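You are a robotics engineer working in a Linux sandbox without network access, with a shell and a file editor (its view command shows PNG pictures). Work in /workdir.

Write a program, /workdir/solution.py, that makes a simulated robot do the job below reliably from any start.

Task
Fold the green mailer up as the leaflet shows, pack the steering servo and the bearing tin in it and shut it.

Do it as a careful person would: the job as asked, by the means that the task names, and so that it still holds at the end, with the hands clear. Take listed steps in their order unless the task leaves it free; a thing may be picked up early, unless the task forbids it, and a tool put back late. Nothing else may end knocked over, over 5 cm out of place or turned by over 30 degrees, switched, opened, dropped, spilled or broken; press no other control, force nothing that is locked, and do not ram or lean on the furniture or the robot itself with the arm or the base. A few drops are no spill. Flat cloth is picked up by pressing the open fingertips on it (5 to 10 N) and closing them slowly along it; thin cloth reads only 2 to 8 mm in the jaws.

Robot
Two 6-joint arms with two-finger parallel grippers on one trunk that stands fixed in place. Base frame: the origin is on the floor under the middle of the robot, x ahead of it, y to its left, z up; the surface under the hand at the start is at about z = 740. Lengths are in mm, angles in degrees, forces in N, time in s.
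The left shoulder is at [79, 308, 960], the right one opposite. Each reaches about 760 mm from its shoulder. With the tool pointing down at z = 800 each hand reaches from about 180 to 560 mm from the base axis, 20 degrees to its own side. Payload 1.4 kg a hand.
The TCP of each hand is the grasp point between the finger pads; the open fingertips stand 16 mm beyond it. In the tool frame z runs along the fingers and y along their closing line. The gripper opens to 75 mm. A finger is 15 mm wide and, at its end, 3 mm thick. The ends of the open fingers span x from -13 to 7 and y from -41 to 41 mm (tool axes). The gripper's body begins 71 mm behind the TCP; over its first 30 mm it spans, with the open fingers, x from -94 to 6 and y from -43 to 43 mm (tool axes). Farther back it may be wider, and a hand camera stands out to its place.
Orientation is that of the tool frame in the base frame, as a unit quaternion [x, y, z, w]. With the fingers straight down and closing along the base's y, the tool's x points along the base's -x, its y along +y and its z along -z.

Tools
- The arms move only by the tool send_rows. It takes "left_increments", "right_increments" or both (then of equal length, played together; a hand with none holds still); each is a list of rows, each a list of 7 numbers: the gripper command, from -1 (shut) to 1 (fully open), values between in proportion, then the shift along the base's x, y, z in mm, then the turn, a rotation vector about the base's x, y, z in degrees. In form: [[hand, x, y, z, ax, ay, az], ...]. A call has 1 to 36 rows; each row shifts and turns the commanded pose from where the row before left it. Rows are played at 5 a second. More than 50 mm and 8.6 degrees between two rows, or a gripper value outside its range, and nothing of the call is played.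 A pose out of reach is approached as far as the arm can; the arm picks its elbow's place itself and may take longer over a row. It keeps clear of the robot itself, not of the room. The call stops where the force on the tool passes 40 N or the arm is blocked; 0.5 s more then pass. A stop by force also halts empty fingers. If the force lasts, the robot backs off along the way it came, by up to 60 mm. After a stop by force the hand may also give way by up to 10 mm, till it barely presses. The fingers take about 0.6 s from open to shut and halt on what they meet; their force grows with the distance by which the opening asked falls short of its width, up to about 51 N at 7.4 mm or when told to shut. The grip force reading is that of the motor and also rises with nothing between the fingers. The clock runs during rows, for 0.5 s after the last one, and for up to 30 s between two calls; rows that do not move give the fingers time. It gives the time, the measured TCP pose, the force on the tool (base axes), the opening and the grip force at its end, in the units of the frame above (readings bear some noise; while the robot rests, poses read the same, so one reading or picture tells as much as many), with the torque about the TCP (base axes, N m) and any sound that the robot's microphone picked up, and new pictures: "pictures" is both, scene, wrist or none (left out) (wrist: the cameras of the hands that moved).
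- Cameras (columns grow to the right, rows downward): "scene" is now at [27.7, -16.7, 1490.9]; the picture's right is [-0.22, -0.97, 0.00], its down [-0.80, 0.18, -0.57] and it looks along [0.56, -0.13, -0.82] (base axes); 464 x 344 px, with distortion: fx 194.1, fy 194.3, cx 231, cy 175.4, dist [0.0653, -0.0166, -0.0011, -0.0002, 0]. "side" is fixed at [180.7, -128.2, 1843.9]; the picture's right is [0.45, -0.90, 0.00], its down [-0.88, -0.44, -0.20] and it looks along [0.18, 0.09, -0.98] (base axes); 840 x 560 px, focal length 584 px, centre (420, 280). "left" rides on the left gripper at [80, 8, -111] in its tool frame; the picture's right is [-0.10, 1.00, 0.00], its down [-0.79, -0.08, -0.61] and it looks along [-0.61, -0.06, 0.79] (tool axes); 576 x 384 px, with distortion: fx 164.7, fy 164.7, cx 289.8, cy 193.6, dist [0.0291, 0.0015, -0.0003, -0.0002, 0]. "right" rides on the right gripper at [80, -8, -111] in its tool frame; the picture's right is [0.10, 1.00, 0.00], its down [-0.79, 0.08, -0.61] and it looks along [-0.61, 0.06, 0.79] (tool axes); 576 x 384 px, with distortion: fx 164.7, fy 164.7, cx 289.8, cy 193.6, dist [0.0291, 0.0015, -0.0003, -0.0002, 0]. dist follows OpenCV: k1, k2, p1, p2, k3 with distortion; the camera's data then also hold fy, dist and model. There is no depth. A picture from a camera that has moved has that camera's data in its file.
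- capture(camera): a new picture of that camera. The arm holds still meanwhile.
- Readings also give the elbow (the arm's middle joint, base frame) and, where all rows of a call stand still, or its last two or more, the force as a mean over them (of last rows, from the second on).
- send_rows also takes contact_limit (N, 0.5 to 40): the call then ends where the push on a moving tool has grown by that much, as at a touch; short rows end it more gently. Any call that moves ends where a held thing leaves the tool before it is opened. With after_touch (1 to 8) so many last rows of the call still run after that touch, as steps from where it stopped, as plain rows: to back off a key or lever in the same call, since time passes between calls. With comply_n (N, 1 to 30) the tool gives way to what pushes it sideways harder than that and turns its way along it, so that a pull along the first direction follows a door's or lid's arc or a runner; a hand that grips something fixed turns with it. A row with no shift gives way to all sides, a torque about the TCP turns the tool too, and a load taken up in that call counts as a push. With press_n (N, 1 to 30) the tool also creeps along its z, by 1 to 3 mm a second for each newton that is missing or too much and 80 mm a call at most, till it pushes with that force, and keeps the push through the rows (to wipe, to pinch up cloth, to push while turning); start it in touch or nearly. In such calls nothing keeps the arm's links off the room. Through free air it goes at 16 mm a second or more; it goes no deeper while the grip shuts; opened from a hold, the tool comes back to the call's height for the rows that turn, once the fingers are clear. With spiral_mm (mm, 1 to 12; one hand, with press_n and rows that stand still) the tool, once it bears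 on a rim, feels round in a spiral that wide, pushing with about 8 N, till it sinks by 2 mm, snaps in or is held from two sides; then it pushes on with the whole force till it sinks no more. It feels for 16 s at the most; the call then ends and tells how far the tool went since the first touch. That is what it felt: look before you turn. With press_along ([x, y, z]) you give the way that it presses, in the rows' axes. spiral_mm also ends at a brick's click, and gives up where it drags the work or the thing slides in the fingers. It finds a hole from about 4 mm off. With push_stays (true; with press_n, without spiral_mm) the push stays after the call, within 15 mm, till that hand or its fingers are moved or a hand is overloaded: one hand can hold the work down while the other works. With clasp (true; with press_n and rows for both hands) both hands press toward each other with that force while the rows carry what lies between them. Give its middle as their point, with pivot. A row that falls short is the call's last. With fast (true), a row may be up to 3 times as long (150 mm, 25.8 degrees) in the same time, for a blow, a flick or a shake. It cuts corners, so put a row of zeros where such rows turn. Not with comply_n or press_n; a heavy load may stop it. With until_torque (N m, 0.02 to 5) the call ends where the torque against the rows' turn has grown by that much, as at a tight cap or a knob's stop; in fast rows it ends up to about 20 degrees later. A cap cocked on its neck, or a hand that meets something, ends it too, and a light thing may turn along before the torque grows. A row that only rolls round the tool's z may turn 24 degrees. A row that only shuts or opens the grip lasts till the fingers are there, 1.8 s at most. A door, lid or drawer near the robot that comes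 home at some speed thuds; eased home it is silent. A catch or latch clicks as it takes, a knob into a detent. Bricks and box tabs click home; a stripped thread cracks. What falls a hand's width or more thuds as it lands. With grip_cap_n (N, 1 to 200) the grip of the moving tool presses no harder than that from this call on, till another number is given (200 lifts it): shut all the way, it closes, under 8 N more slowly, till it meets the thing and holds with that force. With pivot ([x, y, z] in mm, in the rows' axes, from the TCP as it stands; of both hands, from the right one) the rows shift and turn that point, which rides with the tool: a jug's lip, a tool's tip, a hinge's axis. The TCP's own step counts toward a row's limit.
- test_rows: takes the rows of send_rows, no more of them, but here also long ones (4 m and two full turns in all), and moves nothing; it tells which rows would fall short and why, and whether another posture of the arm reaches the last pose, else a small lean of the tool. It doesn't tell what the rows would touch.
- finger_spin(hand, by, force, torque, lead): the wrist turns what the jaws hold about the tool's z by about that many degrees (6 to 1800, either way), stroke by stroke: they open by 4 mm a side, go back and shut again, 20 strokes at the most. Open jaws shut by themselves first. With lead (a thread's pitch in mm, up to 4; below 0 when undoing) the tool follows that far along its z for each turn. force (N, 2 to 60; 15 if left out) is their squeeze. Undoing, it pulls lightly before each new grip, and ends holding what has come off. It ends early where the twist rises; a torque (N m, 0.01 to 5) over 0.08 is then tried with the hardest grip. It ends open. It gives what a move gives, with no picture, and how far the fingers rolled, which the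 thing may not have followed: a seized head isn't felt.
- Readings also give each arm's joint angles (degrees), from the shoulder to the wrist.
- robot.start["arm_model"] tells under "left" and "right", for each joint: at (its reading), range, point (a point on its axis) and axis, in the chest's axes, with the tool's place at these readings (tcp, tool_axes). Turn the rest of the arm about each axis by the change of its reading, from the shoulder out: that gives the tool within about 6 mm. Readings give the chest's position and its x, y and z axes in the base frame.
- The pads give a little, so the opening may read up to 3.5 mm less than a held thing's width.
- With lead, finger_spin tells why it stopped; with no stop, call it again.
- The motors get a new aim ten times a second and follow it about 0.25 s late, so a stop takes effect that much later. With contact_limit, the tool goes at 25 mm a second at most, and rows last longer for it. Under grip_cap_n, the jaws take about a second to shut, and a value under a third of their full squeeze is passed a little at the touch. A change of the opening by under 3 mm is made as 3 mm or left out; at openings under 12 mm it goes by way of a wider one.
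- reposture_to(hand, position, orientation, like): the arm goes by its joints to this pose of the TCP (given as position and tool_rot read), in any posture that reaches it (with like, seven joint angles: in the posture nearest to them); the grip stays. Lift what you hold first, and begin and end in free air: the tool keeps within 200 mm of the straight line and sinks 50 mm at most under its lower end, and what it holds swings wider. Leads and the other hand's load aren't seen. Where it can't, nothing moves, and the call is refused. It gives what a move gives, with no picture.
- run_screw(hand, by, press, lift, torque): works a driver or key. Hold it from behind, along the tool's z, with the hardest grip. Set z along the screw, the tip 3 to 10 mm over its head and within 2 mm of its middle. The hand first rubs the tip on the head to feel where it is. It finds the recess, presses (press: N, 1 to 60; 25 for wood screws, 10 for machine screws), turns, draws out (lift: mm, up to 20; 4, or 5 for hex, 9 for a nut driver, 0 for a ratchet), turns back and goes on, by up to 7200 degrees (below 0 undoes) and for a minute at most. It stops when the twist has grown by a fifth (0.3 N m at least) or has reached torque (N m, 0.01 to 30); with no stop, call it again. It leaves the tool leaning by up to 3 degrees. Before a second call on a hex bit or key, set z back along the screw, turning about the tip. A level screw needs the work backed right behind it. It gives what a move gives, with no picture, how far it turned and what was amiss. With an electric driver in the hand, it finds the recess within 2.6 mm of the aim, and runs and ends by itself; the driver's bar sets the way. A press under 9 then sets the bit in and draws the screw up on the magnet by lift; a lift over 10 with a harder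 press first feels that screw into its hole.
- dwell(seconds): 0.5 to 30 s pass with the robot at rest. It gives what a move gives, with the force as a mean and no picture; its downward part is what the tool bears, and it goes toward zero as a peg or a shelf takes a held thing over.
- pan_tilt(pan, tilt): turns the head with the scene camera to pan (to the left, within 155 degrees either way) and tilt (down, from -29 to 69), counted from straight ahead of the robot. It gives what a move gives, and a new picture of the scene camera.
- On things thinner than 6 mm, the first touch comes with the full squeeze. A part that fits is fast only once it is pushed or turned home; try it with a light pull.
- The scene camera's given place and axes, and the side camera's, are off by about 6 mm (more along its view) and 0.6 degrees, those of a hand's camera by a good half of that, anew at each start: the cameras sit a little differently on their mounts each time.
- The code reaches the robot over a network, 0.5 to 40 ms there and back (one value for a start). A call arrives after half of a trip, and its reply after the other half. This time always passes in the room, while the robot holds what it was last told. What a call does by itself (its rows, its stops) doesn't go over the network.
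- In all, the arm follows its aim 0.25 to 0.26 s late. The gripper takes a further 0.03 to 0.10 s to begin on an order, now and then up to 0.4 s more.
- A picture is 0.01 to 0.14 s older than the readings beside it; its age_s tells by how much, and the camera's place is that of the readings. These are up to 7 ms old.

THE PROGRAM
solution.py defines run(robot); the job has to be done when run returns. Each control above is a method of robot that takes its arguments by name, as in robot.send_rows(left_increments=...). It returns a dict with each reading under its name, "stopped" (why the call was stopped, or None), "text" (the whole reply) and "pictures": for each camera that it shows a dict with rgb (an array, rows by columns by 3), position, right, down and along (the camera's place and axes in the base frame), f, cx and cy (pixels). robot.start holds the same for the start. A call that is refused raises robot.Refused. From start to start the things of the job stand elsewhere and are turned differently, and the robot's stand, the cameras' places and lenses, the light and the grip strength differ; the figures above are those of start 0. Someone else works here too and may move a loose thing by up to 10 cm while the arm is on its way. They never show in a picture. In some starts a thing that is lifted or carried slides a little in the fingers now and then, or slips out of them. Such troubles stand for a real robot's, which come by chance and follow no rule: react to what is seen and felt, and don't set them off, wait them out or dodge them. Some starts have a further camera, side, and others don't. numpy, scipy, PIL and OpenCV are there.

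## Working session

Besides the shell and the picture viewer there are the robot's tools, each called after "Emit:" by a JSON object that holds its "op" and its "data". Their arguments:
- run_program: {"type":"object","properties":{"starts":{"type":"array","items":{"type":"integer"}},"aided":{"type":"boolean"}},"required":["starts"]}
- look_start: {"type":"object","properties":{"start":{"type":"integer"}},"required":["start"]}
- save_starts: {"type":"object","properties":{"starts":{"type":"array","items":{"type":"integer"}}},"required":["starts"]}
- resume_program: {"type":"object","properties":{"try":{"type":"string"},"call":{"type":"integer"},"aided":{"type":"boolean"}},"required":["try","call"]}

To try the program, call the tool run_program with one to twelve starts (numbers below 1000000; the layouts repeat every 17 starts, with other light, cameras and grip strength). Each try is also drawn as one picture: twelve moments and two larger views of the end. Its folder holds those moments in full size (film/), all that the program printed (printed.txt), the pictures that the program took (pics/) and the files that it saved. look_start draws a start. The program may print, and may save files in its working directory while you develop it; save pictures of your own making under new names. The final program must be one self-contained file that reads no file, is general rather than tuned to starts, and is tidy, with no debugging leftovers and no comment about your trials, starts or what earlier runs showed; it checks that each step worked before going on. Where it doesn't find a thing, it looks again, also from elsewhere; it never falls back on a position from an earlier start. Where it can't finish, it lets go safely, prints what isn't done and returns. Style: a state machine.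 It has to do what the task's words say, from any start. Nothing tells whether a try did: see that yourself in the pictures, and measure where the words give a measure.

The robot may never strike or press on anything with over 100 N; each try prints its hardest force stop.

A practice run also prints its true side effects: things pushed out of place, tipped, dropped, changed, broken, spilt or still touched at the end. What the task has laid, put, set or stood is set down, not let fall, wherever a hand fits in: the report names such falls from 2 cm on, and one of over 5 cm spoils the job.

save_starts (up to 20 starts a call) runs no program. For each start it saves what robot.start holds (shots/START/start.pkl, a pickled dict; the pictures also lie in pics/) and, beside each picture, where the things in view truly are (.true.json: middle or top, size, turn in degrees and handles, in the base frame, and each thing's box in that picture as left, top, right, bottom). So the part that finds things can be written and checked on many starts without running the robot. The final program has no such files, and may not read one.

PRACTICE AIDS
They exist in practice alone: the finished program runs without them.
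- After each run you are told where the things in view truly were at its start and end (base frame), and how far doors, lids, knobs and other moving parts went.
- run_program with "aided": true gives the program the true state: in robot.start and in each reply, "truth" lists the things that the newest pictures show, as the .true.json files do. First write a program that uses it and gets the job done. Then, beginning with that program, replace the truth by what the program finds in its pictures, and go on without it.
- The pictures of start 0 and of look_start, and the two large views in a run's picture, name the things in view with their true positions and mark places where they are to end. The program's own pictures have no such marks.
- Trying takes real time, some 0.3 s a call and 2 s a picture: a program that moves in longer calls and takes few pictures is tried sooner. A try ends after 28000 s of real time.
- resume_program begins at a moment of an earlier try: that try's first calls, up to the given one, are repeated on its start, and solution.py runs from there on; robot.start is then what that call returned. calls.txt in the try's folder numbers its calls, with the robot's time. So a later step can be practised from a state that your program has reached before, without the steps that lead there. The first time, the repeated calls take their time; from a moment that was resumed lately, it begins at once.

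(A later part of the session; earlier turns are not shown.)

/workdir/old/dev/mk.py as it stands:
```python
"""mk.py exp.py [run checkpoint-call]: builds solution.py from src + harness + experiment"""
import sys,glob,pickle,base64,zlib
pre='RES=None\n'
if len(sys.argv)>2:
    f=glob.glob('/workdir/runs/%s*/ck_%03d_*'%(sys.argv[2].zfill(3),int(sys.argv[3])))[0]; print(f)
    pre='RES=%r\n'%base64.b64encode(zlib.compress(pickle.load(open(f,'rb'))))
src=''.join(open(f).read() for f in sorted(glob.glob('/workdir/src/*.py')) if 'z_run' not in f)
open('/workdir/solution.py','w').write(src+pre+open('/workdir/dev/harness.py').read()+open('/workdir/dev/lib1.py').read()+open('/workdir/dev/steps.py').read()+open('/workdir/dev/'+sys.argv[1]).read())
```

```bash
cd /workdir && ls && wc -l src/* && cat dev/mk.py && cat tmp/x.py
```

```text
dev
old
pics
runs
shots
solution.py
src
start0
tmp
    86 src/a_base.py
   142 src/b_card.py
   129 src/c_arm.py
   339 src/d_sight.py
   304 src/e_rig.py
   206 src/f_bench.py
   142 src/g_flat.py
   261 src/h_fold.py
   223 src/i_lid.py
   131 src/j_pack.py
   149 src/k_job.py
     2 src/z_run.py
  2114 total
"""mk.py [-r run.start:call ...] [-x 'python code' | -f file] | final : builds solution.py"""
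import sys,glob,pickle,base64,re
a=sys.argv[1:]; files=sorted(glob.glob('/workdir/src/*.py'))
if a==['final']: open('/workdir/solution.py','w').write(''.join(open(f).read() for f in files)); sys.exit()
res={}; post=''
for x in a:
    m=re.fullmatch(r'(\d+)\.(\d+):(\d+)',x)
    if m:
        d='/workdir/runs/%03d_start%s'%(int(m[1]),m[2]); f=sorted(glob.glob(d+'/ck_%04d_*'%int(m[3])))[0]
        L=pickle.load(open(d+'/log.pkl','rb')); l=[l['r'] for l in L if l['n']<=int(m[3]) and 'left_position' in l['r']][-1]
        res[(l['time'],*l['left_position'],*l['right_position'])]=base64.b64encode(pickle.load(open(f,'rb')))
if '-f' in a: post+=open(a[a.index('-f')+1]).read()
if '-x' in a: post+=a[a.index('-x')+1]+'\n'
open('/workdir/solution.py','w').write(''.join(open(f).read() for f in files if 'z_run' not in f)+'RES=%r\n'%res+open('/workdir/dev/harness.py').read()+post)
def patch(job): job.alarm=None
TRACE=('roll_side',)
def experiment(job):
    hand=job.left; rolling=job.rolling; n=[0]
    def broken(h,a,*k):
        if a>205 and not n[0]: n[0]=1; raise Trouble('test: mid-roll')
        return rolling(h,a,*k)
    click=Folding.click_side
    def deaf(j,h):
        click(j,h); say('clicked',h in j.locked); j.locked.discard(h)
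    Folding.click_side=deaf
    Folding.rolling=lambda j,h,a,*k: broken(h,a,*k)
    for _ in range(12):
        dev_step(job)
        if job.state[0] in('fold_wing','give_up'): break
    say('locked',len(job.locked),job.state[0])
```

```bash
cd /workdir && cat src/h_fold.py
```

```text
# ------------------------------------------------------------------ steps: folding
# A crease holds stiffly till it cracks, and then springs back by about two fifths. So each one is
# cracked first, then folded far beyond its angle and held there for a while.

class Folding(Layout):
    """The front and back walls, the ears and the rolled side walls."""

    def crack_front(self):
        """Pinches the front wall between its edge and the base, and rocks the hand to bend it up."""
        m, hand = self.mailer, self.lid_side()
        x, axis, inward = -35 * np.sign(m.axes[0, 0]), -m.axes[:, 0], m.axes[:, 1]

        def pinch(angle, gap=0):
            heel = m.to_world([x, np.interp(angle, [12, 25], [-49, -52]), 2.5])
            edge = m.copy(front=angle).point("front", x, -113 - gap)
            tool = frame(toward(np.cross(axis, edge - heel), -EZ), x * m.axes[:, 0])
            return (heel + edge) / 2, tool, (heel - edge) / 2

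        def rocked(angle):
            tip, tool, to_heel = pinch(angle)
            lift = np.interp(angle, [0, 17, 25, 35], [0, 6, 5, 2.5])
            on_heel = load(-(np.interp(angle, [26, 38], [22, 14]) + lift) * EZ, to_heel)
            on_edge = load(lift * turn(axis, angle) @ EZ + 5 * inward, -to_heel)
            return Way(tip, tool, push=on_heel + on_edge, rows=1)

        tip, tool, to_heel = pinch(0, 6)
        self.approach(hand, tip + 70 * EZ, tool, 70)
        self.confirm(hand)
        self.descend(hand, tip + 8 * EZ, tool, 20)
        self.go(hand, Way(tip, rows=2), Way(push=load(-7 * EZ, 0.3 * to_heel)), Way(rows=1))
        tip, tool, to_heel = pinch(0)
        bearing_down = load(-22 * EZ, 0.8 * to_heel) + load(5 * inward)
        self.go(hand, Way(tip, tool, 58, rows=4), Way(rows=2), Way(push=bearing_down, rows=4), grip_cap_n=5)
        self.go(hand, Way(opening=45, rows=1), Way(rows=3), *map(rocked, range(2, 39, 4)), grip_cap_n=15)
        self.go(hand, Way(opening=72, push=RELAXED, rows=4), Way(hand.aimed()[0] + 60 * EZ), grip_cap_n=FULL_GRIP)
        m.angles["front"] = 10

    def fold_front(self):
        """Holds the base down, gets under the cracked front wall and pushes it up and over."""
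        m, holder = self.mailer, self.lid_side()
        hand, x = self.other(holder), 40 * np.sign(m.axes[0, 0])
        tool = self.lean(hand, 40, 0, 0)

        def way(angle, effort=1):
            return self.behind("front", angle, "front", x, -100, tool, effort)

        self.press(holder, m.to_world([0, 40, CARD]), self.lean(holder, 35, 10, 30), 15)
        self.approach(hand, m.to_world([x, -151, 90]), tool, 0)
        self.descend(hand, m.to_world([x, -125, 6]), tool, 40)
        self.go(hand, Way(m.to_world([x, -98, 4]), rows=4), Way(rows=1))
        self.go(hand, *map(way, np.linspace(15, 148, 30)), Way(rows=2))
        self.rig.wait(20)
        m.angles["front"] = 85
        self.go(hand, *[way(a, 0) for a in range(140, 59, -8)], Way(m.to_world([x, -110, 90])))
        self.lift_off(holder, 80)

    def crack_back(self):
        """Holds the back wall down and tips the base up by the front wall."""
        m, holder = self.mailer, self.lid_side()
        hand = self.other(holder)
        tool = self.over_front(hand, 0)
        self.press(holder, m.to_world([0, 88, CARD]), self.lean(holder, 48, 9, -8), 18)
        grip = self.grip_front(hand, -24 * np.sign(m.axes[0, 0]), 26, tool, check=False)
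        way = self.tipping("back", grip, tool, 0.42)
        self.go(hand, *[way(a, np.interp(a, [0, 16, 28], [0, 3.5, 1.2])) for a in np.arange(2, 41, 2.5)], Way(rows=2))
        self.rig.wait(5)
        self.go(hand, *[way(a, 0) for a in np.linspace(36, 20, 5)], Way(opening=30, rows=3))
        tip, tool = hand.aimed()
        self.rig.move({hand: [hand.eased(tip + 45 * EZ - 15 * m.axes[:, 1], tool)],
                       holder: [Way(push=RELAXED, rows=4), Way(m.to_world([0, 110, 70]))]})
        return ("raise_back",)

    def raise_back(self):
        """Holds the base down, which lifts the cracked lid, and raises the lid from under its far end."""
        m, hand = self.mailer, self.lid_side()
        holder, far = self.other(hand), np.sign(m.axes[0, 0])

        def way(angle, effort=1):
            tool = self.lean(hand, np.interp(angle, [25, 70], [50, 55]), 10, 0)
            return self.behind("back", angle, "tuck", 10 * far, 232, tool, effort)

        self.press(holder, m.to_world([15 * far, 15, CARD]), self.lean(holder, 15, 5, 0), 15, check=False)
        m.tipped, m.angles["back"] = False, max(m.angles["back"], 10)
        self.observe(hand)
        m = self.mailer
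        if m.angles["back"] < 4:
            raise Trouble("the lid still lies flat")
        self.approach(hand, m.to_world([-15 * far, 295, 70]), way(0).tool, 0)
        self.go(hand, Way(m.to_world([-15 * far, 290, 10])), Way(rows=1))
        self.rig.settle([hand])
        self.go(hand, Way(m.to_world([-15 * far, 285, 5])), Way(m.to_world([10 * far, 238, 5]), rows=5), Way(rows=1))
        self.go(hand, *map(way, range(9, 88, 3)), Way(rows=2))
        self.rig.wait(15)
        m.angles["back"] = 46
        self.go(hand, *[way(a, 0) for a in range(82, 36, -5)], Way(m.to_world([-15 * far, 270, 110])))
        self.lift_off(holder, 100)

    def set_upright(self):
        """Presses the base of a tipped box back onto the table."""
        m, hand = self.mailer, self.other(self.lid_side())
        self.press(hand, m.to_world([0, 15, CARD]), self.lean(hand, 15, 5, 0), 10)
        m.tipped = False
        self.lift_off(hand, 100)

    def fold_back(self):
        """Holds a side flap down and pushes the back wall up and over by the lid."""
        m, hand, holder = self.mailer, self.left, self.right

        def way(angle, effort=1, gap=0):
            ahead, bearing = np.interp(angle, [40, 90], [8.6, -5.2]), np.interp(angle, [40, 80, 140], [-15, -8, -42])
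            x, tool = np.interp(angle, [65, 100], [-100, -50]), self.lean(hand, 60, ahead, bearing)
            pushing = self.behind("back", angle, "lid", x, 172, tool, effort, gap)
            down = -m.copy(back=angle).placements()["back"][0][:, 1]
            return pushing._replace(push=pushing.push + 0.5 * norm(pushing.push) * down)

        start, out = min(m.angles["back"], 65), self.outward(hand)
        self.press(holder, m.to_world([113, -29, CARD]), self.lean(holder, 52, 3, -2), 21)
        first = way(start - 10, 0, 4)
        self.approach(hand, first.tip + 70 * out + 15 * EZ, first.tool, 0)
        self.go(hand, Way(first.tip, rows=5), *map(way, np.arange(start - 6, 151, 4)), Way(rows=2))
        self.rig.wait(20)
        m.angles["back"] = 85
        self.go(hand, *[way(a, 0) for a in range(144, 69, -6)], Way(way(72).tip + 90 * out + 10 * EZ))
        self.lift_off(holder, 50)

    def fold_ears(self, hand, walls):
        """Holds the base down and pushes the ears of these walls in, on a hand's side."""
        m, holder, s, out = self.mailer, self.other(hand), -hand.side, 45 * self.outward(hand)

        def way(wall, angle, effort=1, gap=0):
            name = wall + "_ear" + hand.mark
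            y, leans = (72, [-20, 5, 17]) if wall == "back" else (-72, [22, 0, -12])
            tool = self.lean(hand, np.interp(angle, [30, 90], [28, 36]), np.interp(angle, [20, 90, 135], leans), -78)
            return self.behind(name, angle, name, 125 * s, y, tool, effort, gap)

        self.press(holder, m.to_world([-20 * s, 10, CARD]), self.lean(holder, 35, 12, 88), 15)
        for wall in walls:
            first = way(wall, 0, 0, 9)
            if wall == walls[0]:
                self.approach(hand, first.tip + 1.3 * out + 50 * EZ, first.tool, 0)
            self.descend(hand, first.tip + out, first.tool, 10)
            self.go(hand, Way(first.tip, rows=4), Way(rows=1), *[way(wall, a) for a in range(0, 139, 6)], Way(rows=2))
            self.rig.wait(12)
            m.angles[wall + "_ear" + hand.mark] = 84
            self.go(hand, *[way(wall, a, 0) for a in range(130, 59, -10)], Way(way(wall, 60).tip + 1.3 * out + 10 * EZ))
        self.lift_off(holder, 8)

    def make_side(self, hand):
        """Raises a side wall, rolls it over the ears and clicks its tabs into the base."""
        holder, outer = self.other(hand), "outer" + hand.mark
        tool, cracked = self.lean(holder, 30, 6, 90), self.mailer.angles[outer] > 9
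        if not cracked:
            self.press(hand, self.mailer.to_world([-128 * hand.side, -10, CARD]), self.lean(hand, 50, 36, -27), 12)
        grip = self.grip_front(holder, 47 * hand.side, 20, tool, upright=True, check=cracked)
        if not cracked:
            self.crack_side(hand, self.tipping(outer, grip, tool, 0.8))
        self.go(holder, Way(push=-8 * EZ), Way(rows=1))
        self.observe(hand)
        if self.mailer.angles[outer] < 6:
            raise Trouble(f"the {hand.hand} side flap still lies flat")
        if self.mailer.angles["back"] < 82:
            self.right_back(hand)
        if self.mailer.angles["top" + hand.mark] + self.mailer.angles["inner" + hand.mark] > 80:
            self.roll_again(hand)
        else:
            self.roll_side(hand)
        self.mailer.roll(hand.mark)
        self.click_side(hand)
        self.release_front(holder)

    def note_locked(self):
        """Counts a side wall as locked once it stands by itself, since a loose one springs back."""
        for hand in self.hands:
            if self.mailer.angles["outer" + hand.mark] > 82:
                self.mailer.roll(hand.mark)
                self.locked.add(hand)

    def crack_side(self, hand, way):
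        """Tips the box by its front wall while the hand holds its side flap down."""
        m, tipper, s = self.mailer, self.other(hand), -hand.side
        self.go(tipper, *[way(a, np.interp(a, [0, 16, 28], [0, 3, 2])) for a in np.arange(2, 48, 2.5)], Way(rows=2))
        self.rig.wait(6)
        self.go(tipper, *[way(a, 0) for a in np.linspace(43, 24, 5)])
        self.go(hand, Way(push=RELAXED, rows=4), Way(m.to_world([130 * s, -14, 28]), rows=3), Way(rows=1),
                Way(m.to_world([165 * s, -30, 60]), rows=3), Way(m.to_world([220 * s, -10, 110])))
        self.go(tipper, *[way(a, 0) for a in np.linspace(20, 0, 6)])
        m.angles["outer" + hand.mark] = 14

    def right_back(self, hand):
        """Pushes the back wall upright by a wing, so that the side wall can roll over its ear."""
        m, out, tool = self.mailer, self.outward(hand), self.lean(hand, 55, -5, -10)

        def way(angle, effort, gap=0):
            return self.behind("back", angle, "wing" + hand.mark, -103 * hand.side, 168, tool, effort, gap)

        first = way(min(m.angles["back"], 76) - 6, 0, 3)
        self.approach(hand, first.tip + 60 * out, tool, 0)
        self.go(hand, Way(first.tip, rows=4), *[way(a, 0.3) for a in range(72, 93, 4)], Way(rows=2))
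        m.angles["back"] = 86
        self.go(hand, *[way(a, 0) for a in range(88, 75, -4)], Way(way(76, 0).tip + 90 * out))

    def rolling(self, hand, a, slack=1):
        """A waypoint for the side wall's three creases folded one after the other, by a degrees in all."""
        m, s, out = self.mailer, -hand.side, self.outward(hand)
        outer, top, inner = [name + hand.mark for name in ("outer", "top", "inner")]
        rolled = m.copy(**{outer: min(a, 91), top: np.clip(a - 91, 0, 90), inner: max(a - 181, 0)})
        tool = self.lean(hand, np.interp(a, [30, 90, 165, 200, 240], [50, 42, 35, 15, 0]),
                         np.interp(a, [25, 70], [8, 30]), np.interp(a, [90, 200], [-10, 0]))
        normal, across = rolled.normal(inner), toward(tool[:, 1], out)
        pad = rolled.point(inner, 197 * s, -8) - normal * pad_reach(tool, across, normal)
        pad[2] = max(pad[2] - np.interp(a, [215, 240, 255], [0, 4, 0]), TABLE + 6 + stand_off(tool, EZ))
        room = 92.2 + slack * np.interp(a, [180, 215, 245, 270], [14, 8, 6, 0]) - s * m.to_own(pad)[0]
        opening = np.interp(a, [45, 95], [0, 72]) if a < 150 else np.clip(room / (across @ out), 0, 72)
        force = np.interp(a, [10, 90, 112, 125, 180], [0.3, 1, 3.5, 1.8, 2.5]) * normal
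        if a > 181:
            force = np.interp(a, [180, 200, 215, 240], [2.5, 4, 2.5, 0]) * normal * EZ
        return Way(pad + across * opening / 2, tool, opening, force, rows=1)

    def roll_side(self, hand):
        """One finger carries the flap's end up, over and down; the other comes down outside the wall."""
        start, out = min(self.mailer.angles["outer" + hand.mark], 60), self.outward(hand)
        first = self.rolling(hand, start - 7)
        self.approach(hand, first.tip + 50 * out + 70 * EZ, first.tool, first.opening)
        self.go(hand, Way(first.tip + 45 * out + 4 * EZ), Way(first.tip + 38 * out, rows=2))
        self.go(hand, Way(first.tip, rows=5), Way(rows=1))
        for stretch in ((start - 3, 90, 22), (95, 165, 15), (169, 200, 9), (206, 245, 8)):
            self.go(hand, *[self.rolling(hand, a) for a in np.linspace(*stretch)], Way(rows=2))

    def roll_again(self, hand):
        """Stands a wall that has sprung back from a roll up with one finger, and tucks its end in with the other."""
        tool, out = self.rolling(hand, 165).tool, self.outward(hand)
        tip = self.mailer.to_world([-92 * hand.side, -8, 28]) - 36 * toward(tool[:, 1], out)
        self.approach(hand, tip + 70 * out + 70 * EZ, tool, 72)
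        self.go(hand, Way(tip + 70 * out), Way(tip, push=-4 * out - EZ, rows=12), Way(rows=2))
        self.go(hand, self.rolling(hand, 212, 0)._replace(push=-2 * out - EZ, rows=8), Way(rows=2))
        self.go(hand, *[self.rolling(hand, a, 0) for a in np.linspace(216, 245, 8)], Way(rows=2))

    def click_side(self, hand):
        """Squeezes the double wall, then slides down it with an ever lighter grip till its tabs click."""
        m, tool = self.mailer, self.lean(hand, 0, 30, 0)

        def astride(width, height, opening, push=0, rows=2):
            return Way(m.to_world([-hand.side * (92.2 - width / 2), -8, height]), tool, opening, -push * EZ, rows)

        self.rig.heard = ""
        self.go(hand, astride(28, 22, 28), astride(20, 22, 20), astride(10, 22, 0), Way(rows=5), grip_cap_n=FULL_GRIP)
        for grip in (8, 9, 12, 6, 15):
            self.go(hand, astride(10, 22, 0, 10), astride(10, 12, 0, min(2 * grip, 20), rows=6), Way(rows=2),
                    grip_cap_n=grip)
            if self.rig.heard.count("click") >= 2:
                break
            self.go(hand, astride(10, 16, 0), Way(opening=15, rows=1), Way(rows=4), astride(12, 24, 15))
            self.go(hand, astride(10, 22, 0), Way(rows=6))
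        if "click" in self.rig.heard:
            self.locked.add(hand)
        self.go(hand, astride(10, 22, 0), astride(10, 24, 35), Way(rows=2))
        clear = hand.aimed()[0] + 62 * EZ - 15 * m.axes[:, 1]
        aside = clear + 110 * self.outward(hand) + 18 * EZ
        self.go(hand, Way(clear), Way(aside, self.lean(hand, 15, 15, 0)), grip_cap_n=FULL_GRIP)
```

```bash
cd /workdir && cat src/k_job.py src/f_bench.py src/z_run.py
```

```text
# ------------------------------------------------------------------ the state machine

class Job(Packing):
    """A state is the name of a method with its arguments.

        learn -> inspect -> a step -> inspect -> ... -> done
        any state, on trouble -> recover -> inspect
        any state, once its tries are used up -> give_up

    The state inspect checks in new pictures what the last step has done, and picks the next one by that."""

    USUAL_TRIES = 4
    TRIES = dict(slide=10, spin=5, crack_front=8, shift=10, seek=8, clear=6, pack=6, inspect=150, recover=25)

    def __init__(self, robot):
        super().__init__(robot)
        self.state, self.tries = ("learn",), Counter()
        self.troubles = (Trouble, robot.Refused, ValueError)  # the last from a fit or a path that has no solution

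    def run(self):
        while self.state[0] not in ("done", "give_up"):
            self.state = self.step(*self.state)
        self.finish()

    def step(self, name, *arguments):
        """Runs a state and gives the next one."""
        key = (name, *[a for a in arguments if isinstance(a, (Hand, Thing))])
        self.tries[key] += 1
        if self.tries[key] > self.TRIES.get(name, self.USUAL_TRIES):
            return "give_up", name
        try:
            return getattr(self, name)(*arguments) or ("inspect",)
        except self.troubles as trouble:
            print(f"{name}: {trouble}")
            return ("recover",)

    def let_go(self):
        """Sets down what is held, opens the jaws and gets the hands clear."""
        if self.held:
            self.put_back()
        openings = {hand: min(hand.width + 14, 75) if hand.width > 1 else 0 for hand in self.hands}
        self.rig.move({hand: [Way(push=RELAXED), Way(opening=opening, rows=3)] for hand, opening in openings.items()},
                      grip_cap_n=FULL_GRIP)
        self.park(*self.hands)

    def finish(self):
        """Gets the hands clear and tells how far the job has got."""
        for _ in range(self.USUAL_TRIES):
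            try:
                self.let_go()
                break
            except self.troubles as trouble:
                print(f"letting go: {trouble}")
        if self.state[0] == "done":
            print("The mailer is folded, packed and shut.")
            return
        undone = ["folding the box"] * (len(self.locked) < 2)
        undone += [f"packing the {thing.name}" for thing in self.things if thing not in self.packed]
        print(f"Gave up at the step {self.state[1]}. Not done: {', '.join(undone + ['shutting the lid'])}.")

    def recover(self):
        """Lets go and finds the mailer again from afar."""
        self.upset = True
        self.let_go()
        self.rig.agree()
        if self.table is None:
            return ("learn",)
        self.mailer = search_place(self.mailer, [self.rig.survey()])
        return ("inspect",)

    def inspect(self):
        """Looks at the mailer with all three cameras and gives the first step that is still to do."""
        scene = self.observe(*self.hands)
        self.note_locked()
        self.note_packed(scene)
        if self.mailer.tipped:
            return ("raise_back",) if abs(self.mailer.axes[1, 1]) > 0.8 else ("set_upright",)
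        return self.next_flat() or self.next_wall() or self.next_lid() or ("done",)

    def off(self, goal, distance, angle):
        """Whether the mailer lies farther than that from where it is wanted."""
        return norm(goal.origin - self.mailer.origin) > distance or abs(wrap(goal.yaw - self.mailer.yaw)) > angle

    def short_of(self, crease, good, enough, *key):
        """Whether a crease needs more folding: below good at first, below enough after two tries."""
        return self.mailer.angles[crease] < (good if self.tries[key] < 2 else enough)

    def next_flat(self):
        """The steps for which the mailer lies sideways."""
        angles = self.mailer.angles
        if angles["back"] > 22:
            return None
        for thing in self.things:
            if thing.place is None:
                return "seek", thing
            if abs(thing.place[1]) < ASIDE - 30:
                return "clear", thing
        goal = self.sideways()
        if angles["front"] < 45 and self.off(goal, 20, 180):
            return ("slide",)
        if angles["front"] < 45 and self.off(goal, np.inf, 7):
            return ("spin",)
        if angles["front"] < 6:
            return ("crack_front",)
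        if self.short_of("front", 78, 70, "fold_front"):
            return ("fold_front",)
        if angles["back"] > 5:
            return ("raise_back",)
        return ("shift", goal) if self.off(goal, 30, 10) else ("crack_back",)

    def next_wall(self):
        """The steps that make the box, with its lid at the back."""
        angles = self.mailer.angles
        if len(self.locked) == 2:
            return None
        bare = all(angles[name] < 45 for name in CREASES if "ear" in name)
        if bare and self.short_of("back", 78, 68, "fold_back"):
            goal = self.work_place(-90, 362)
            return ("shift", goal) if self.off(goal, 18, 6) else ("fold_back",)
        goal = self.work_place(-90, 400)
        if self.off(goal, 15, 5):
            return "shift", goal
        open_sides = [hand for hand in (self.right, self.left) if hand not in self.locked]
        for hand in open_sides:
            walls = [wall for wall in ("back", "front")
                     if self.short_of(f"{wall}_ear{hand.mark}", 68, 55, "fold_ears", hand)]
            if walls:
                return "fold_ears", hand, walls
        return "make_side", open_sides[0]

    def next_lid(self):
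        """Packing and shutting."""
        angles = self.mailer.angles
        if angles["lid"] > 68:
            return ("press_lid", self.right) if angles["lid"] < 85 else None
        if angles["lid"] > 15:
            return ("open_lid",)
        goal = self.work_place(-90, 400)
        if self.off(goal, 20, 6):
            return "shift", goal
        for hand in (self.right, self.left):
            if self.short_of("wing" + hand.mark, 84, 78, "fold_wing", hand):
                return "fold_wing", hand
        for thing in self.things:
            if thing not in self.packed:
                return "seek" if thing.place is None else "pack", thing
        return ("crack_tuck",) if angles["tuck"] < 28 else ("shut",)


# ------------------------------------------------------------------ what all steps share

RELAXED = np.zeros(3)
FULL_GRIP = 200
LEAFLET_SLOPE = 0.2  # it stands at the back of the table and leans away
DETOURS = [vec(x, 0, z) for x, z in ((0, 0), (0, 35), (-35, 0), (-35, 35), (0, 70),
                                     (-70, 0), (-70, 50), (0, 110), (35, 35))]


def stand_off(tool, normal):
    """How far the shut fingertips reach from TIP along a normal."""
    return 6 * abs(tool[:, 0] @ normal) + 3 * abs(tool[:, 1] @ normal)


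def pad_reach(tool, across, normal):
    """How far one open finger, whose back looks across, reaches from the end of its pad along a normal."""
    return 6 * abs(tool[:, 0] @ normal) + max(0, -3 * across @ normal)


def toward(axis, way):
    """The axis or its opposite, whichever points along the way."""
    return axis if axis @ way > 0 else -axis


class Bench:
    """The rig, what is known of the table and the things on it, and the moves that all steps are made of."""

    def __init__(self, robot):
        self.rig = Rig(robot)
        self.left, self.right = self.hands = self.rig.hands
        self.mailer, self.table, self.things = None, None, things_to_pack()
        self.locked = set()  # the hands whose side walls have clicked home
        self.last_seen = dict.fromkeys(CREASES, 0)  # the creases' angles in the latest pictures
        self.upset = False  # whether trouble may have changed any crease since
        self.alarm = None  # where a hand's camera last showed the mailer to have moved to
        self.held = None  # a hand, the thing in it and where it was taken
        self.packed = {}  # the things seen in the box, and where they lie along it

    def other(self, hand):
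        return self.right if hand is self.left else self.left

    def lid_side(self):
        """The hand that the lid points to while the mailer lies sideways."""
        return self.left if self.mailer.axes[1, 1] > 0 else self.right

    def outward(self, hand):
        """The way from the box to a hand's side, while the lid is at the back."""
        return -hand.side * self.mailer.axes[:, 0]

    def lean(self, hand, inward, ahead, bearing):
        """A posture that is square to the mailer."""
        return turn(EZ, (self.mailer.yaw + 45) % 90 - 45) @ posture(hand.side, inward, ahead, bearing)

    def go(self, hand, *ways, **options):
        self.rig.move({hand: ways}, **options)

    def clearance(self, hand, ways):
        """How near the hand comes, along these waypoints, to the card, the robot and what stands at the back."""
        try:
            middles, radii = hand.balls(*hand.trace(ways, 20, 7)[:2])
        except Trouble:
            return -np.inf
        other, (x, y, z) = self.other(hand), middles.T
        their_middles, their_radii = other.balls(other.aim[None], vec(other.opening))
        gaps = [(norm(middles[:, None] - their_middles, axis=2) - their_radii).min(1) - 15, z - TABLE + 15,
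                np.hypot(np.maximum(x - STAND, 0), np.maximum(z - STAND_TOP, 0))]
        if self.mailer:
            gaps.append(cKDTree(self.mailer.cloud()).query(middles)[0])
            gaps.append(np.maximum(self.table.far + LEAFLET_SLOPE * (z - TABLE) - x, abs(y) - 260))
        return (np.min(gaps, 0) - radii).min()

    def route(self, hand, before, first, last, after):
        """Waypoints from first to last, straight or by the least detour that keeps clear, between other waypoints."""
        best = (-np.inf, [*before, first, last, *after])
        for rank, detour in enumerate(DETOURS):
            middle = [hand.eased(way.tip + detour, way.tool, way.opening) for way in (first, last)] if rank else []
            ways = [*before, first, *middle, last, *after]
            score = min(self.clearance(hand, ways), 25) - rank
            if score > best[0]:
                best = score, ways
            if best[0] >= 24 - rank:
                break
        return best[1]

    def withdraw(self, goals):
        """Draws each hand back along its fingers, then out to its side, then to its goal."""
        paths = {}
        for hand, goal in goals.items():
            tip, tool = hand.aimed()
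            clear = tip - tool[:, 2] * np.clip((TABLE + 80 - tip[2]) / max(-tool[2, 2], 0.1), 0, 130)
            clear[0] = max(clear[0], STAND + 55)
            aside = vec(min(clear[0], 400), goal.tip[1], max(clear[2], goal.tip[2] - 30))
            first, last = hand.eased(clear, tool), hand.eased(aside, tool)
            paths[hand] = self.route(hand, [Way(push=RELAXED)], first, last, [goal, Way(rows=2)])
        self.rig.move(paths, pace=40, grip_cap_n=FULL_GRIP)

    def park(self, *hands):
        """Takes hands out of the scene camera's view of the table."""
        self.withdraw({hand: Way(vec(240, 440 * hand.side, TABLE + 210), posture(hand.side, 0, 0, 0))
                       for hand in hands})

    def stand_by(self, *hands):
        """Takes hands to where their cameras see all of the mailer, and no wall edge-on for both."""
        m, goals = self.mailer, {}
        for hand in hands:
            out = 230 + 70 * max(0, hand.side * m.axes[1, 1]) + max(0, hand.side * m.origin[1])
            ahead, lean = (80, (35, 12, 42)) if hand is self.right and m.axes[0, 1] > 0.7 else (-20, (25, 15, 0))
            spot = vec(np.clip(m.origin[0], 355, 420) + ahead, hand.side * out, TABLE + 130)
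            goals[hand] = hand.eased(spot, posture(hand.side, *lean))
        self.withdraw(goals)

    def observe(self, *hands):
        """Finds the mailer's place and creases anew. Gives the scene camera's view."""
        self.stand_by(*hands)
        m, views = self.mailer, [self.rig.survey()] + [self.rig.look(hand) for hand in hands]
        fixed = [name + hand.mark for hand in self.locked for name in LOCKED] + ["front", "back"] * bool(self.locked)
        changed = {name: angle for name, angle in self.last_seen.items() if abs(angle - m.angles[name]) > 3}
        doubtful = [name for name in CREASES if name not in fixed and (self.upset or name in changed)]
        as_before = m.copy(**{name: changed[name] for name in doubtful if name in changed})
        found = recognise([m, as_before] if changed else [m], views, doubtful, fixed)
        if share_seen(found, views) < 0.93 and found.angles["front"] > 45 and not self.locked:
            rocked = [Mailer(m.origin, m.yaw, {**m.angles, "back": back}, not m.tipped) for back in (15, 30)]
            found = recognise(rocked, views, ["back"], fixed)
        if share_seen(found, views) < 0.93:
            raise Trouble("the mailer doesn't look as expected")
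        self.mailer, self.last_seen, self.upset = found, dict(found.angles), False
        return views[0]

    def confirm(self, hand):
        """Checks with a hand's camera that the mailer still lies where it was seen.

        The same finding again, after all cameras have had a new look, is this camera's own error."""
        views = [self.rig.look(hand)]
        found = search_place(self.mailer, views)
        better = agreement(found, views) > 1.07 * agreement(self.mailer, views) + 500
        if better and found.gap(self.mailer) > 10 and not (self.alarm and found.gap(self.alarm) < 10):
            self.alarm = found
            raise Trouble("the mailer has moved")

    def approach(self, hand, tip, tool, opening):
        """Turns the hand where it stands, then brings it in."""
        first, last = hand.eased(hand.aimed()[0], tool, opening), hand.eased(tip, tool)
        self.go(hand, *self.route(hand, [], first, last, [Way(rows=2)]), pace=40)

    def descend(self, hand, tip, tool, run_up):
        """Comes down from above and along the fingers to a place just short of a touch."""
        self.go(hand, Way(tip - run_up * tool[:, 2], tool), Way(tip, rows=4), Way(rows=1))
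        self.rig.settle([hand])

    def press(self, hand, spot, tool, force, check=True):
        """Holds the card down at a spot with shut fingers."""
        self.approach(hand, spot + 85 * EZ, tool, 0)
        if check:
            self.confirm(hand)
        self.go(hand, Way(spot + 8 * EZ, tool, rows=5), Way(rows=1))
        self.rig.settle([hand], 2.5)
        self.go(hand, Way(spot, rows=2), Way(push=-force * EZ), Way(rows=1))

    def lift_off(self, hand, height):
        """Ends a press and draws the hand back along its fingers."""
        tip, tool = hand.aimed()
        back = [tip + 5 * EZ + tool[:, 2] * rise / tool[2, 2] for rise in (3, height - 5)]
        self.go(hand, Way(push=RELAXED, rows=4), Way(back[0], rows=2), hand.eased(back[1], tool))

    def grip_front(self, hand, x, depth, tool, opening=40, upright=False, cap=FULL_GRIP, check=True):
        """Takes the front wall by its faces, and sets it upright if asked. Gives the place of the grip."""
        m = self.mailer
        spot = m.point("front", x, depth - 113, CARD / 2)
        above = spot - (depth + 14) * tool[:, 2]
        self.approach(hand, vec(*(above - 25 * tool[:, 2])[:2], TABLE + 100), tool, opening)
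        if check:
            self.confirm(hand)
        self.descend(hand, above, tool, 25)
        if upright:
            m.angles["front"] = 88
        held = m.point("front", x, depth - 113, CARD / 2)
        self.go(hand, Way(spot, rows=4), Way(held, opening=0, rows=3), Way(rows=3), grip_cap_n=cap)
        if not 1 < hand.width < 9:
            raise Trouble("the front wall isn't in the jaws")
        return held

    def release_front(self, hand):
        tip, tool = hand.aimed()
        self.go(hand, Way(push=RELAXED, rows=2), Way(opening=26, rows=3), Way(tip - 40 * tool[:, 2]),
                grip_cap_n=FULL_GRIP)

    def behind(self, crease, angle, panel, x, y, tool, effort=1, gap=0):
        """A waypoint with the shut fingers on a panel's outer face, pushing a crease to that angle."""
        m = self.mailer.copy(**{crease: angle})
        spot, normal, (pivot, axis) = m.point(panel, x, y), m.normal(panel), m.crease(crease)
        tip = spot - normal * (stand_off(tool, normal) + gap)
        tip[2] = max(tip[2], TABLE + 1 + stand_off(tool, EZ))
        moment = CREASE_LENGTHS[crease.rstrip("RL")] * 1.3 * np.radians(0.45 * angle + 4)
        return Way(tip, tool, push=effort * normal * moment / (np.cross(spot - pivot, normal) @ axis), rows=1)

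    def tipping(self, crease, tip, tool, follow):
        """Waypoints, by angle and force, that tip the box about a crease whose panel is held down."""
        pivot, axis = self.mailer.crease(crease)

        def way(angle, force):
            lever = turn(-axis, angle) @ (tip - pivot)
            push = force * unit(np.cross(-axis, lever))
            return Way(pivot + lever, turn(-axis, follow * angle) @ tool, push=push, rows=1)
        return way


def run(robot):
    Job(robot).run()
```

```bash
cd /workdir && cat src/e_rig.py
```

```text
# ------------------------------------------------------------------ moving

class Trouble(Exception):
    """A step went wrong; the hands have to get clear and the scene be looked at anew."""


def load(force, lever=(0, 0, 0)):
    """Force and moment about TIP of a force that the hand exerts at lever from TIP."""
    return np.concatenate([force, np.cross(lever, force)])


class Way(NamedTuple):
    """A waypoint of TIP. What is left out stays as it was; push is the force, or load, that the hand is to exert."""
    tip: object = None
    tool: object = None
    opening: object = None
    push: object = None
    rows: object = None


class Hand(Arm):
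    """An arm with what it was last told. Commands lead the aim by the joints' friction and by the push."""

    def __init__(self, hand, start):
        super().__init__(hand, start)
        self.side, self.mark = (1, "L") if hand == "left" else (-1, "R")
        self.usual_lead = np.zeros(6)
        self.opening = start[hand + "_gripper_width"]
        self.read(start)
        self.halt(start)
        self.drop_aim()

    def halt(self, reply):
        """Takes the pose that is read for the one commanded, as the robot does after a stop."""
        self.sent = self.read_pose(reply)

    def drop_aim(self):
        """Gives up the way that was planned, and aims at where the hand is."""
        self.heading, self.lead, self.push = np.zeros(6), np.zeros(6), np.zeros(6)
        self.aim = self.motors.copy()

    def read(self, reply):
        tip, tool = self.read_pose(reply)
        self.motors = self.unchain(tip[None], tool[None])[0][0]
        self.width = reply[self.hand + "_gripper_width"]

    @property
    def angles(self):
        """The joints' angles beyond the motors' play and flex."""
        return self.motors - BACKLASH * self.heading - FLEX * self.torques(self.motors[None], self.push[None])[0]

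    def now(self):
        return [part[0] for part in self.pose(self.angles[None])]

    def aimed(self):
        return [part[0] for part in self.pose(self.aim[None])]

    def miss(self):
        """How far the fingertips are from their aim."""
        return self.now()[0] - self.aimed()[0]

    def reaches(self, ways, room=2):
        return self.solve([w.tip for w in ways], [w.tool for w in ways])[1].min() > room

    def eased(self, tip, tool, opening=None):
        """A waypoint in free air, moved off the stand and the wall, and turned as far as the arm needs to reach it."""
        camera, wrist = tip + tool @ CAMERA, tip + tool @ WRIST
        tip = tip + max(0, STAND + 55 - camera[0]) * (camera[2] < STAND_TOP + 75) * EX
        tip = tip - max(0, max(self.side * camera[1], self.side * wrist[1]) + 40 - SIDE) * self.side * EY
        reach = (tip - self.points[0]) * vec(1, 1, 0)
        to_easiest = to_rotvec(frame(unit(reach) * norm(reach / 620) ** 2 - EZ, -reach) @ tool.T)
        tools = [turn(np.cross(reach, EZ), angle) @ tool for angle in range(0, 25, 4)]
        tools += [from_rotvec(share * to_easiest) @ tool for share in np.linspace(0.1, 1, 10)]
        room = self.solve([tip] * len(tools), tools)[1]
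        return Way(tip, tools[np.minimum(room, 7).argmax()], opening)

    def trace(self, ways, pace, swing):
        """Joint angles, opening and push for each row of a way through these waypoints.

        Where a joint would come to its end, the fingers lean a little away from the shoulder."""
        (tip, tool), opening, push, steps = self.aimed(), self.opening, self.push, []
        for way in ways:
            shift = np.zeros(3) if way.tip is None else way.tip - tip
            twist = np.zeros(3) if way.tool is None else to_rotvec(way.tool @ tool.T)
            widen = 0 if way.opening is None else way.opening - opening
            press = np.zeros(6) if way.push is None else np.pad(way.push, (0, 6 - len(way.push))) - push
            needed = max(norm(shift) / pace, norm(twist) / swing, abs(widen) / 25, norm(press[:3]) / 5)
            rows = way.rows or int(needed) + 1
            for share in np.arange(1, rows + 1) / rows:
                steps.append((tip + share * shift, from_rotvec(share * twist) @ tool,
                              opening + share * widen, push + share * press))
            tip, tool, opening, push = steps[-1]
        tips, tools, openings, pushes = map(np.array, zip(*steps))
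        q, room = self.solve(tips, tools)
        for _ in range(6):
            tight = room < 1
            if tight.any():
                tools[tight] = [turn(np.cross(tip - self.points[0], EZ), 2) for tip in tips[tight]] @ tools[tight]
                q[tight], room[tight] = self.solve(tips[tight], tools[tight])
        if room.min() < 0:
            raise Trouble(f"the {self.hand} hand can't reach {tips[room.argmin()].round()}")
        return q, openings, pushes

    def command(self, q, openings, pushes):
        """The poses to command for the joints to go along q."""
        leads = []
        for target in q:
            travel = target - self.aim
            self.heading = np.clip(self.heading + travel / 0.2, -1, 1)
            self.lead = self.usual_lead + (self.lead - self.usual_lead) * np.exp(-abs(travel) / 3)
            self.aim = target
            leads.append(self.lead + (DEADBAND + BACKLASH) * self.heading)
        commanded = q + leads + (SOFTNESS + FLEX) * self.torques(q, pushes)
        commanded = np.clip(commanded, self.limits[:, 0] + 0.7, self.limits[:, 1] - 0.7)
        self.opening, self.push = openings[-1], pushes[-1]
        return list(zip(*self.chain(commanded)[:2], openings))

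    def rows(self, poses):
        """Rows for send_rows that lead through these commanded poses."""
        rows = []
        for tip, tool, opening in poses:
            shift = tip - self.sent[0] - (tool - self.sent[1]) @ TIP
            rows.append([np.clip(opening / 37.5 - 1, -1, 1), *shift, *to_rotvec(tool @ self.sent[1].T)])
            self.sent = tip, tool
        return rows

    def take_back(self, rows):
        """Undoes the last rows that were made for it, since the robot hasn't played them."""
        for row in rows[::-1]:
            tip, tool = self.sent
            before = from_rotvec(-row[4:]) @ tool
            self.sent = tip - row[1:4] + (before - tool) @ TIP, before

    def mend(self):
        """Changes the leads so that each joint makes up what it lacks of its aim."""
        lack = self.aim - self.angles
        lacking = abs(lack) > JITTER
        self.usual_lead += 0.15 * lack * (abs(self.heading) > 0.9)
        self.lead += lack * np.where(np.sign(lack) * self.heading > 0.9, 1, 0.7) * lacking
        self.heading = np.where(lacking, np.sign(lack), self.heading)


class Rig:
    """Both hands, the cameras and the microphone."""

    def __init__(self, robot):
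        self.robot = robot
        self.hands = [Hand(name, robot.start) for name in HANDS]
        self.scene_camera, self.heard = None, ""

    def take(self, reply):
        """Notes a reply's readings and sounds. A stop is trouble."""
        self.heard += str(reply.get("heard", ""))
        for hand in self.hands:
            hand.read(reply)
        if reply["stopped"]:
            for hand in self.hands:
                hand.halt(reply)
            self.abandon(reply["stopped"])

    def abandon(self, reason):
        for hand in self.hands:
            hand.drop_aim()
        raise Trouble(reason)

    def move(self, paths, pace=30, swing=7, **options):
        """Takes each hand of paths through its waypoints, at so many millimetres and degrees a row."""
        traces = {hand: hand.trace(ways, pace, swing) for hand, ways in paths.items()}
        count = max(len(q) for q, _, _ in traces.values())
        self.play({hand: hand.command(*[np.concatenate([part, part[[-1] * (count - len(part))]]) for part in trace])
                   for hand, trace in traces.items()}, **options)

    def play(self, plans, **options):
        """Sends commanded poses, and goes on after a call that has ended early for a harmless reason.

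        Card that gives way in the jaws ends a call as a lost load does, and so does a row that falls a little short."""
        rows = np.array([hand.rows(poses) for hand, poses in plans.items()])
        splits = np.maximum(norm(rows[..., 1:4], axis=2) / 49, norm(rows[..., 4:], axis=2) / 8.4).max(0).astype(int) + 1
        rows[..., 1:] /= splits[:, None]
        rows, sources = np.repeat(rows, splits, 1), np.repeat(np.arange(len(splits)), splits)
        for first in range(0, len(sources), 36):
            parts = {hand.hand + "_increments": part[first:first + 36].tolist() for hand, part in zip(plans, rows)}
            reply = self.robot.send_rows(**parts, **options)
            if "left the tool" in (reply["stopped"] or ""):
                row = re.search(r"row (\d+)", reply["stopped"])
                played = sources[min(first + int(row[1]) - 1, len(sources) - 1)] if row else -1
                self.hold_again(reply, plans)
                return self.play({hand: poses[played:] for hand, poses in plans.items()}, **options)
            self.take(reply)
            if any("out of reach" in key for key in reply):
                played = sources[first + self.fall_short(reply, dict(zip(plans, rows[:, first:])))] + 1
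                if played < len(splits):
                    self.play({hand: poses[played:] for hand, poses in plans.items()}, **options)
                return

    def hold_again(self, reply, moving):
        """After a harmless stop, has a hand that is at rest take up its push again."""
        resting = {hand: [(*hand.sent, hand.opening)] * 2 for hand in self.hands if hand not in moving}
        self.take({**reply, "stopped": None})
        for hand in self.hands:
            hand.halt(reply)
        if resting:
            self.play(resting)

    def fall_short(self, reply, rows):
        """Notes how far each hand's rows were played, when one fell short. Gives that row's index."""
        notes = {hand: note for hand in rows for key, note in reply.items() if f"{hand.hand} hand out of reach" in key}
        figures = {hand: re.search(r"row (\d+):.* ([\d.]+) mm.* ([\d.]+) deg", note) for hand, note in notes.items()}
        last = min(int(found[1]) for found in figures.values()) - 1
        lacks = {hand: float(found[2]) + 3 * float(found[3]) for hand, found in figures.items()}
        for hand, own in rows.items():
            length = norm(own[last, 1:4]) + 3 * norm(own[last, 4:])
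            hand.take_back([own[last] * min(lacks.get(hand, 0) / max(length, 0.1), 1), *own[last + 1:]])
        if max(lacks.values()) > 18:
            self.abandon(notes[max(lacks, key=lacks.get)])
        return last

    def agree(self):
        """Tells the robot outright the poses that the hands are taken to be commanded to."""
        for hand in self.hands:
            tip, tool = hand.sent
            with suppress(self.robot.Refused):
                self.take(self.robot.reposture_to(hand=hand.hand, position=(tip - tool @ TIP).tolist(),
                                                  orientation=Rotation.from_matrix(tool).as_quat().tolist(),
                                                  like=np.insert(hand.motors, 2, 0).tolist()))

    def settle(self, hands, within=1.5):
        """Brings hands that are in free air right onto their aims."""
        self.move({hand: [Way(rows=1)] for hand in hands})
        for _ in range(4):
            misses = {hand: norm(hand.miss()) for hand in hands}
            off = [hand for hand in hands if misses[hand] > within]
            if max(misses.values()) > 15:
                raise Trouble("something is in the way")
            if not off:
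                return
            for hand in off:
                hand.mend()
            self.move({hand: [Way(rows=2)] for hand in off})

    def wait(self, seconds):
        self.take(self.robot.dwell(seconds=seconds))

    def look(self, hand):
        """A view of a hand's camera, placed by the calibrated arm."""
        view = View(self.robot.capture(camera=hand.hand)["pictures"][hand.hand])
        view.position, view.axes = [part[0] for part in hand.camera(hand.angles[None])]
        return view

    def survey(self):
        """A view of the scene camera, placed as calibrated once it is."""
        view = View(self.robot.capture(camera="scene")["pictures"]["scene"])
        if self.scene_camera:
            view.position, view.axes, decoys = self.scene_camera
            view.ignore(decoys)
        return view

    def aim_head(self, pan, tilt):
        self.scene_camera = None
        self.take(self.robot.pan_tilt(pan=pan, tilt=tilt))


def calibrate(hands, sightings, mailer):
    """Fits the arms' errors and the blank's place to sightings: hand, joint angles, view and covariance.

    Each sighting's camera was fitted to the blank as it lies in mailer. Gives the blank and the typical miss."""
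    size = len(ERRORS_EXPECTED)
    slack = np.diag(vec(0.5, 0.5, 0.5, 0.1, 0.1, 0.1) ** 2)
    groups = []
    for hand in hands:
        own = [s for s in sightings if s[0] is hand]
        if own:
            groups.append((hand, np.array([s[1] for s in own]), mailer.to_own([s[2].position for s in own]),
                           mailer.axes.T @ np.array([s[2].axes for s in own]),
                           np.array([np.linalg.inv(np.linalg.cholesky(s[3] + slack)) for s in own])))

    def moved(x):
        return Mailer(mailer.origin + x[-4:-1] * vec(10, 10, 1), mailer.yaw + 1.5 * x[-1])

    def misses(x):
        blank, parts = moved(x), []
        for i, (hand, q, positions, axes, whiten) in enumerate(groups):
            hand.errors = ERRORS_EXPECTED + ERRORS_SPREAD * x[i * size:(i + 1) * size]
            position, rot = hand.camera(q)
            twist = to_rotvec(blank.axes @ axes @ rot.transpose(0, 2, 1))
            miss = np.hstack([blank.to_world(positions) - position, twist])
            parts.append((whiten @ miss[..., None]).ravel())
        return np.concatenate(parts + [x])

    x = least_squares(misses, np.zeros(len(groups) * size + 4), method="lm", xtol=1e-4).x
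    return moved(x), np.sqrt(np.mean(misses(x)[:-len(x)] ** 2))


def agreeing(hands, sightings, mailer):
    """The sightings without those, three at most, that spoil the fit of the rest."""
    for _ in range(3):
        options = [sightings] + [sightings[:i] + sightings[i + 1:] for i in range(len(sightings))]
        misses = [calibrate(hands, option, mailer)[1] for option in options]
        if min(misses) > 0.8 * misses[0]:
            break
        sightings = options[np.argmin(misses)]
    return sightings
```

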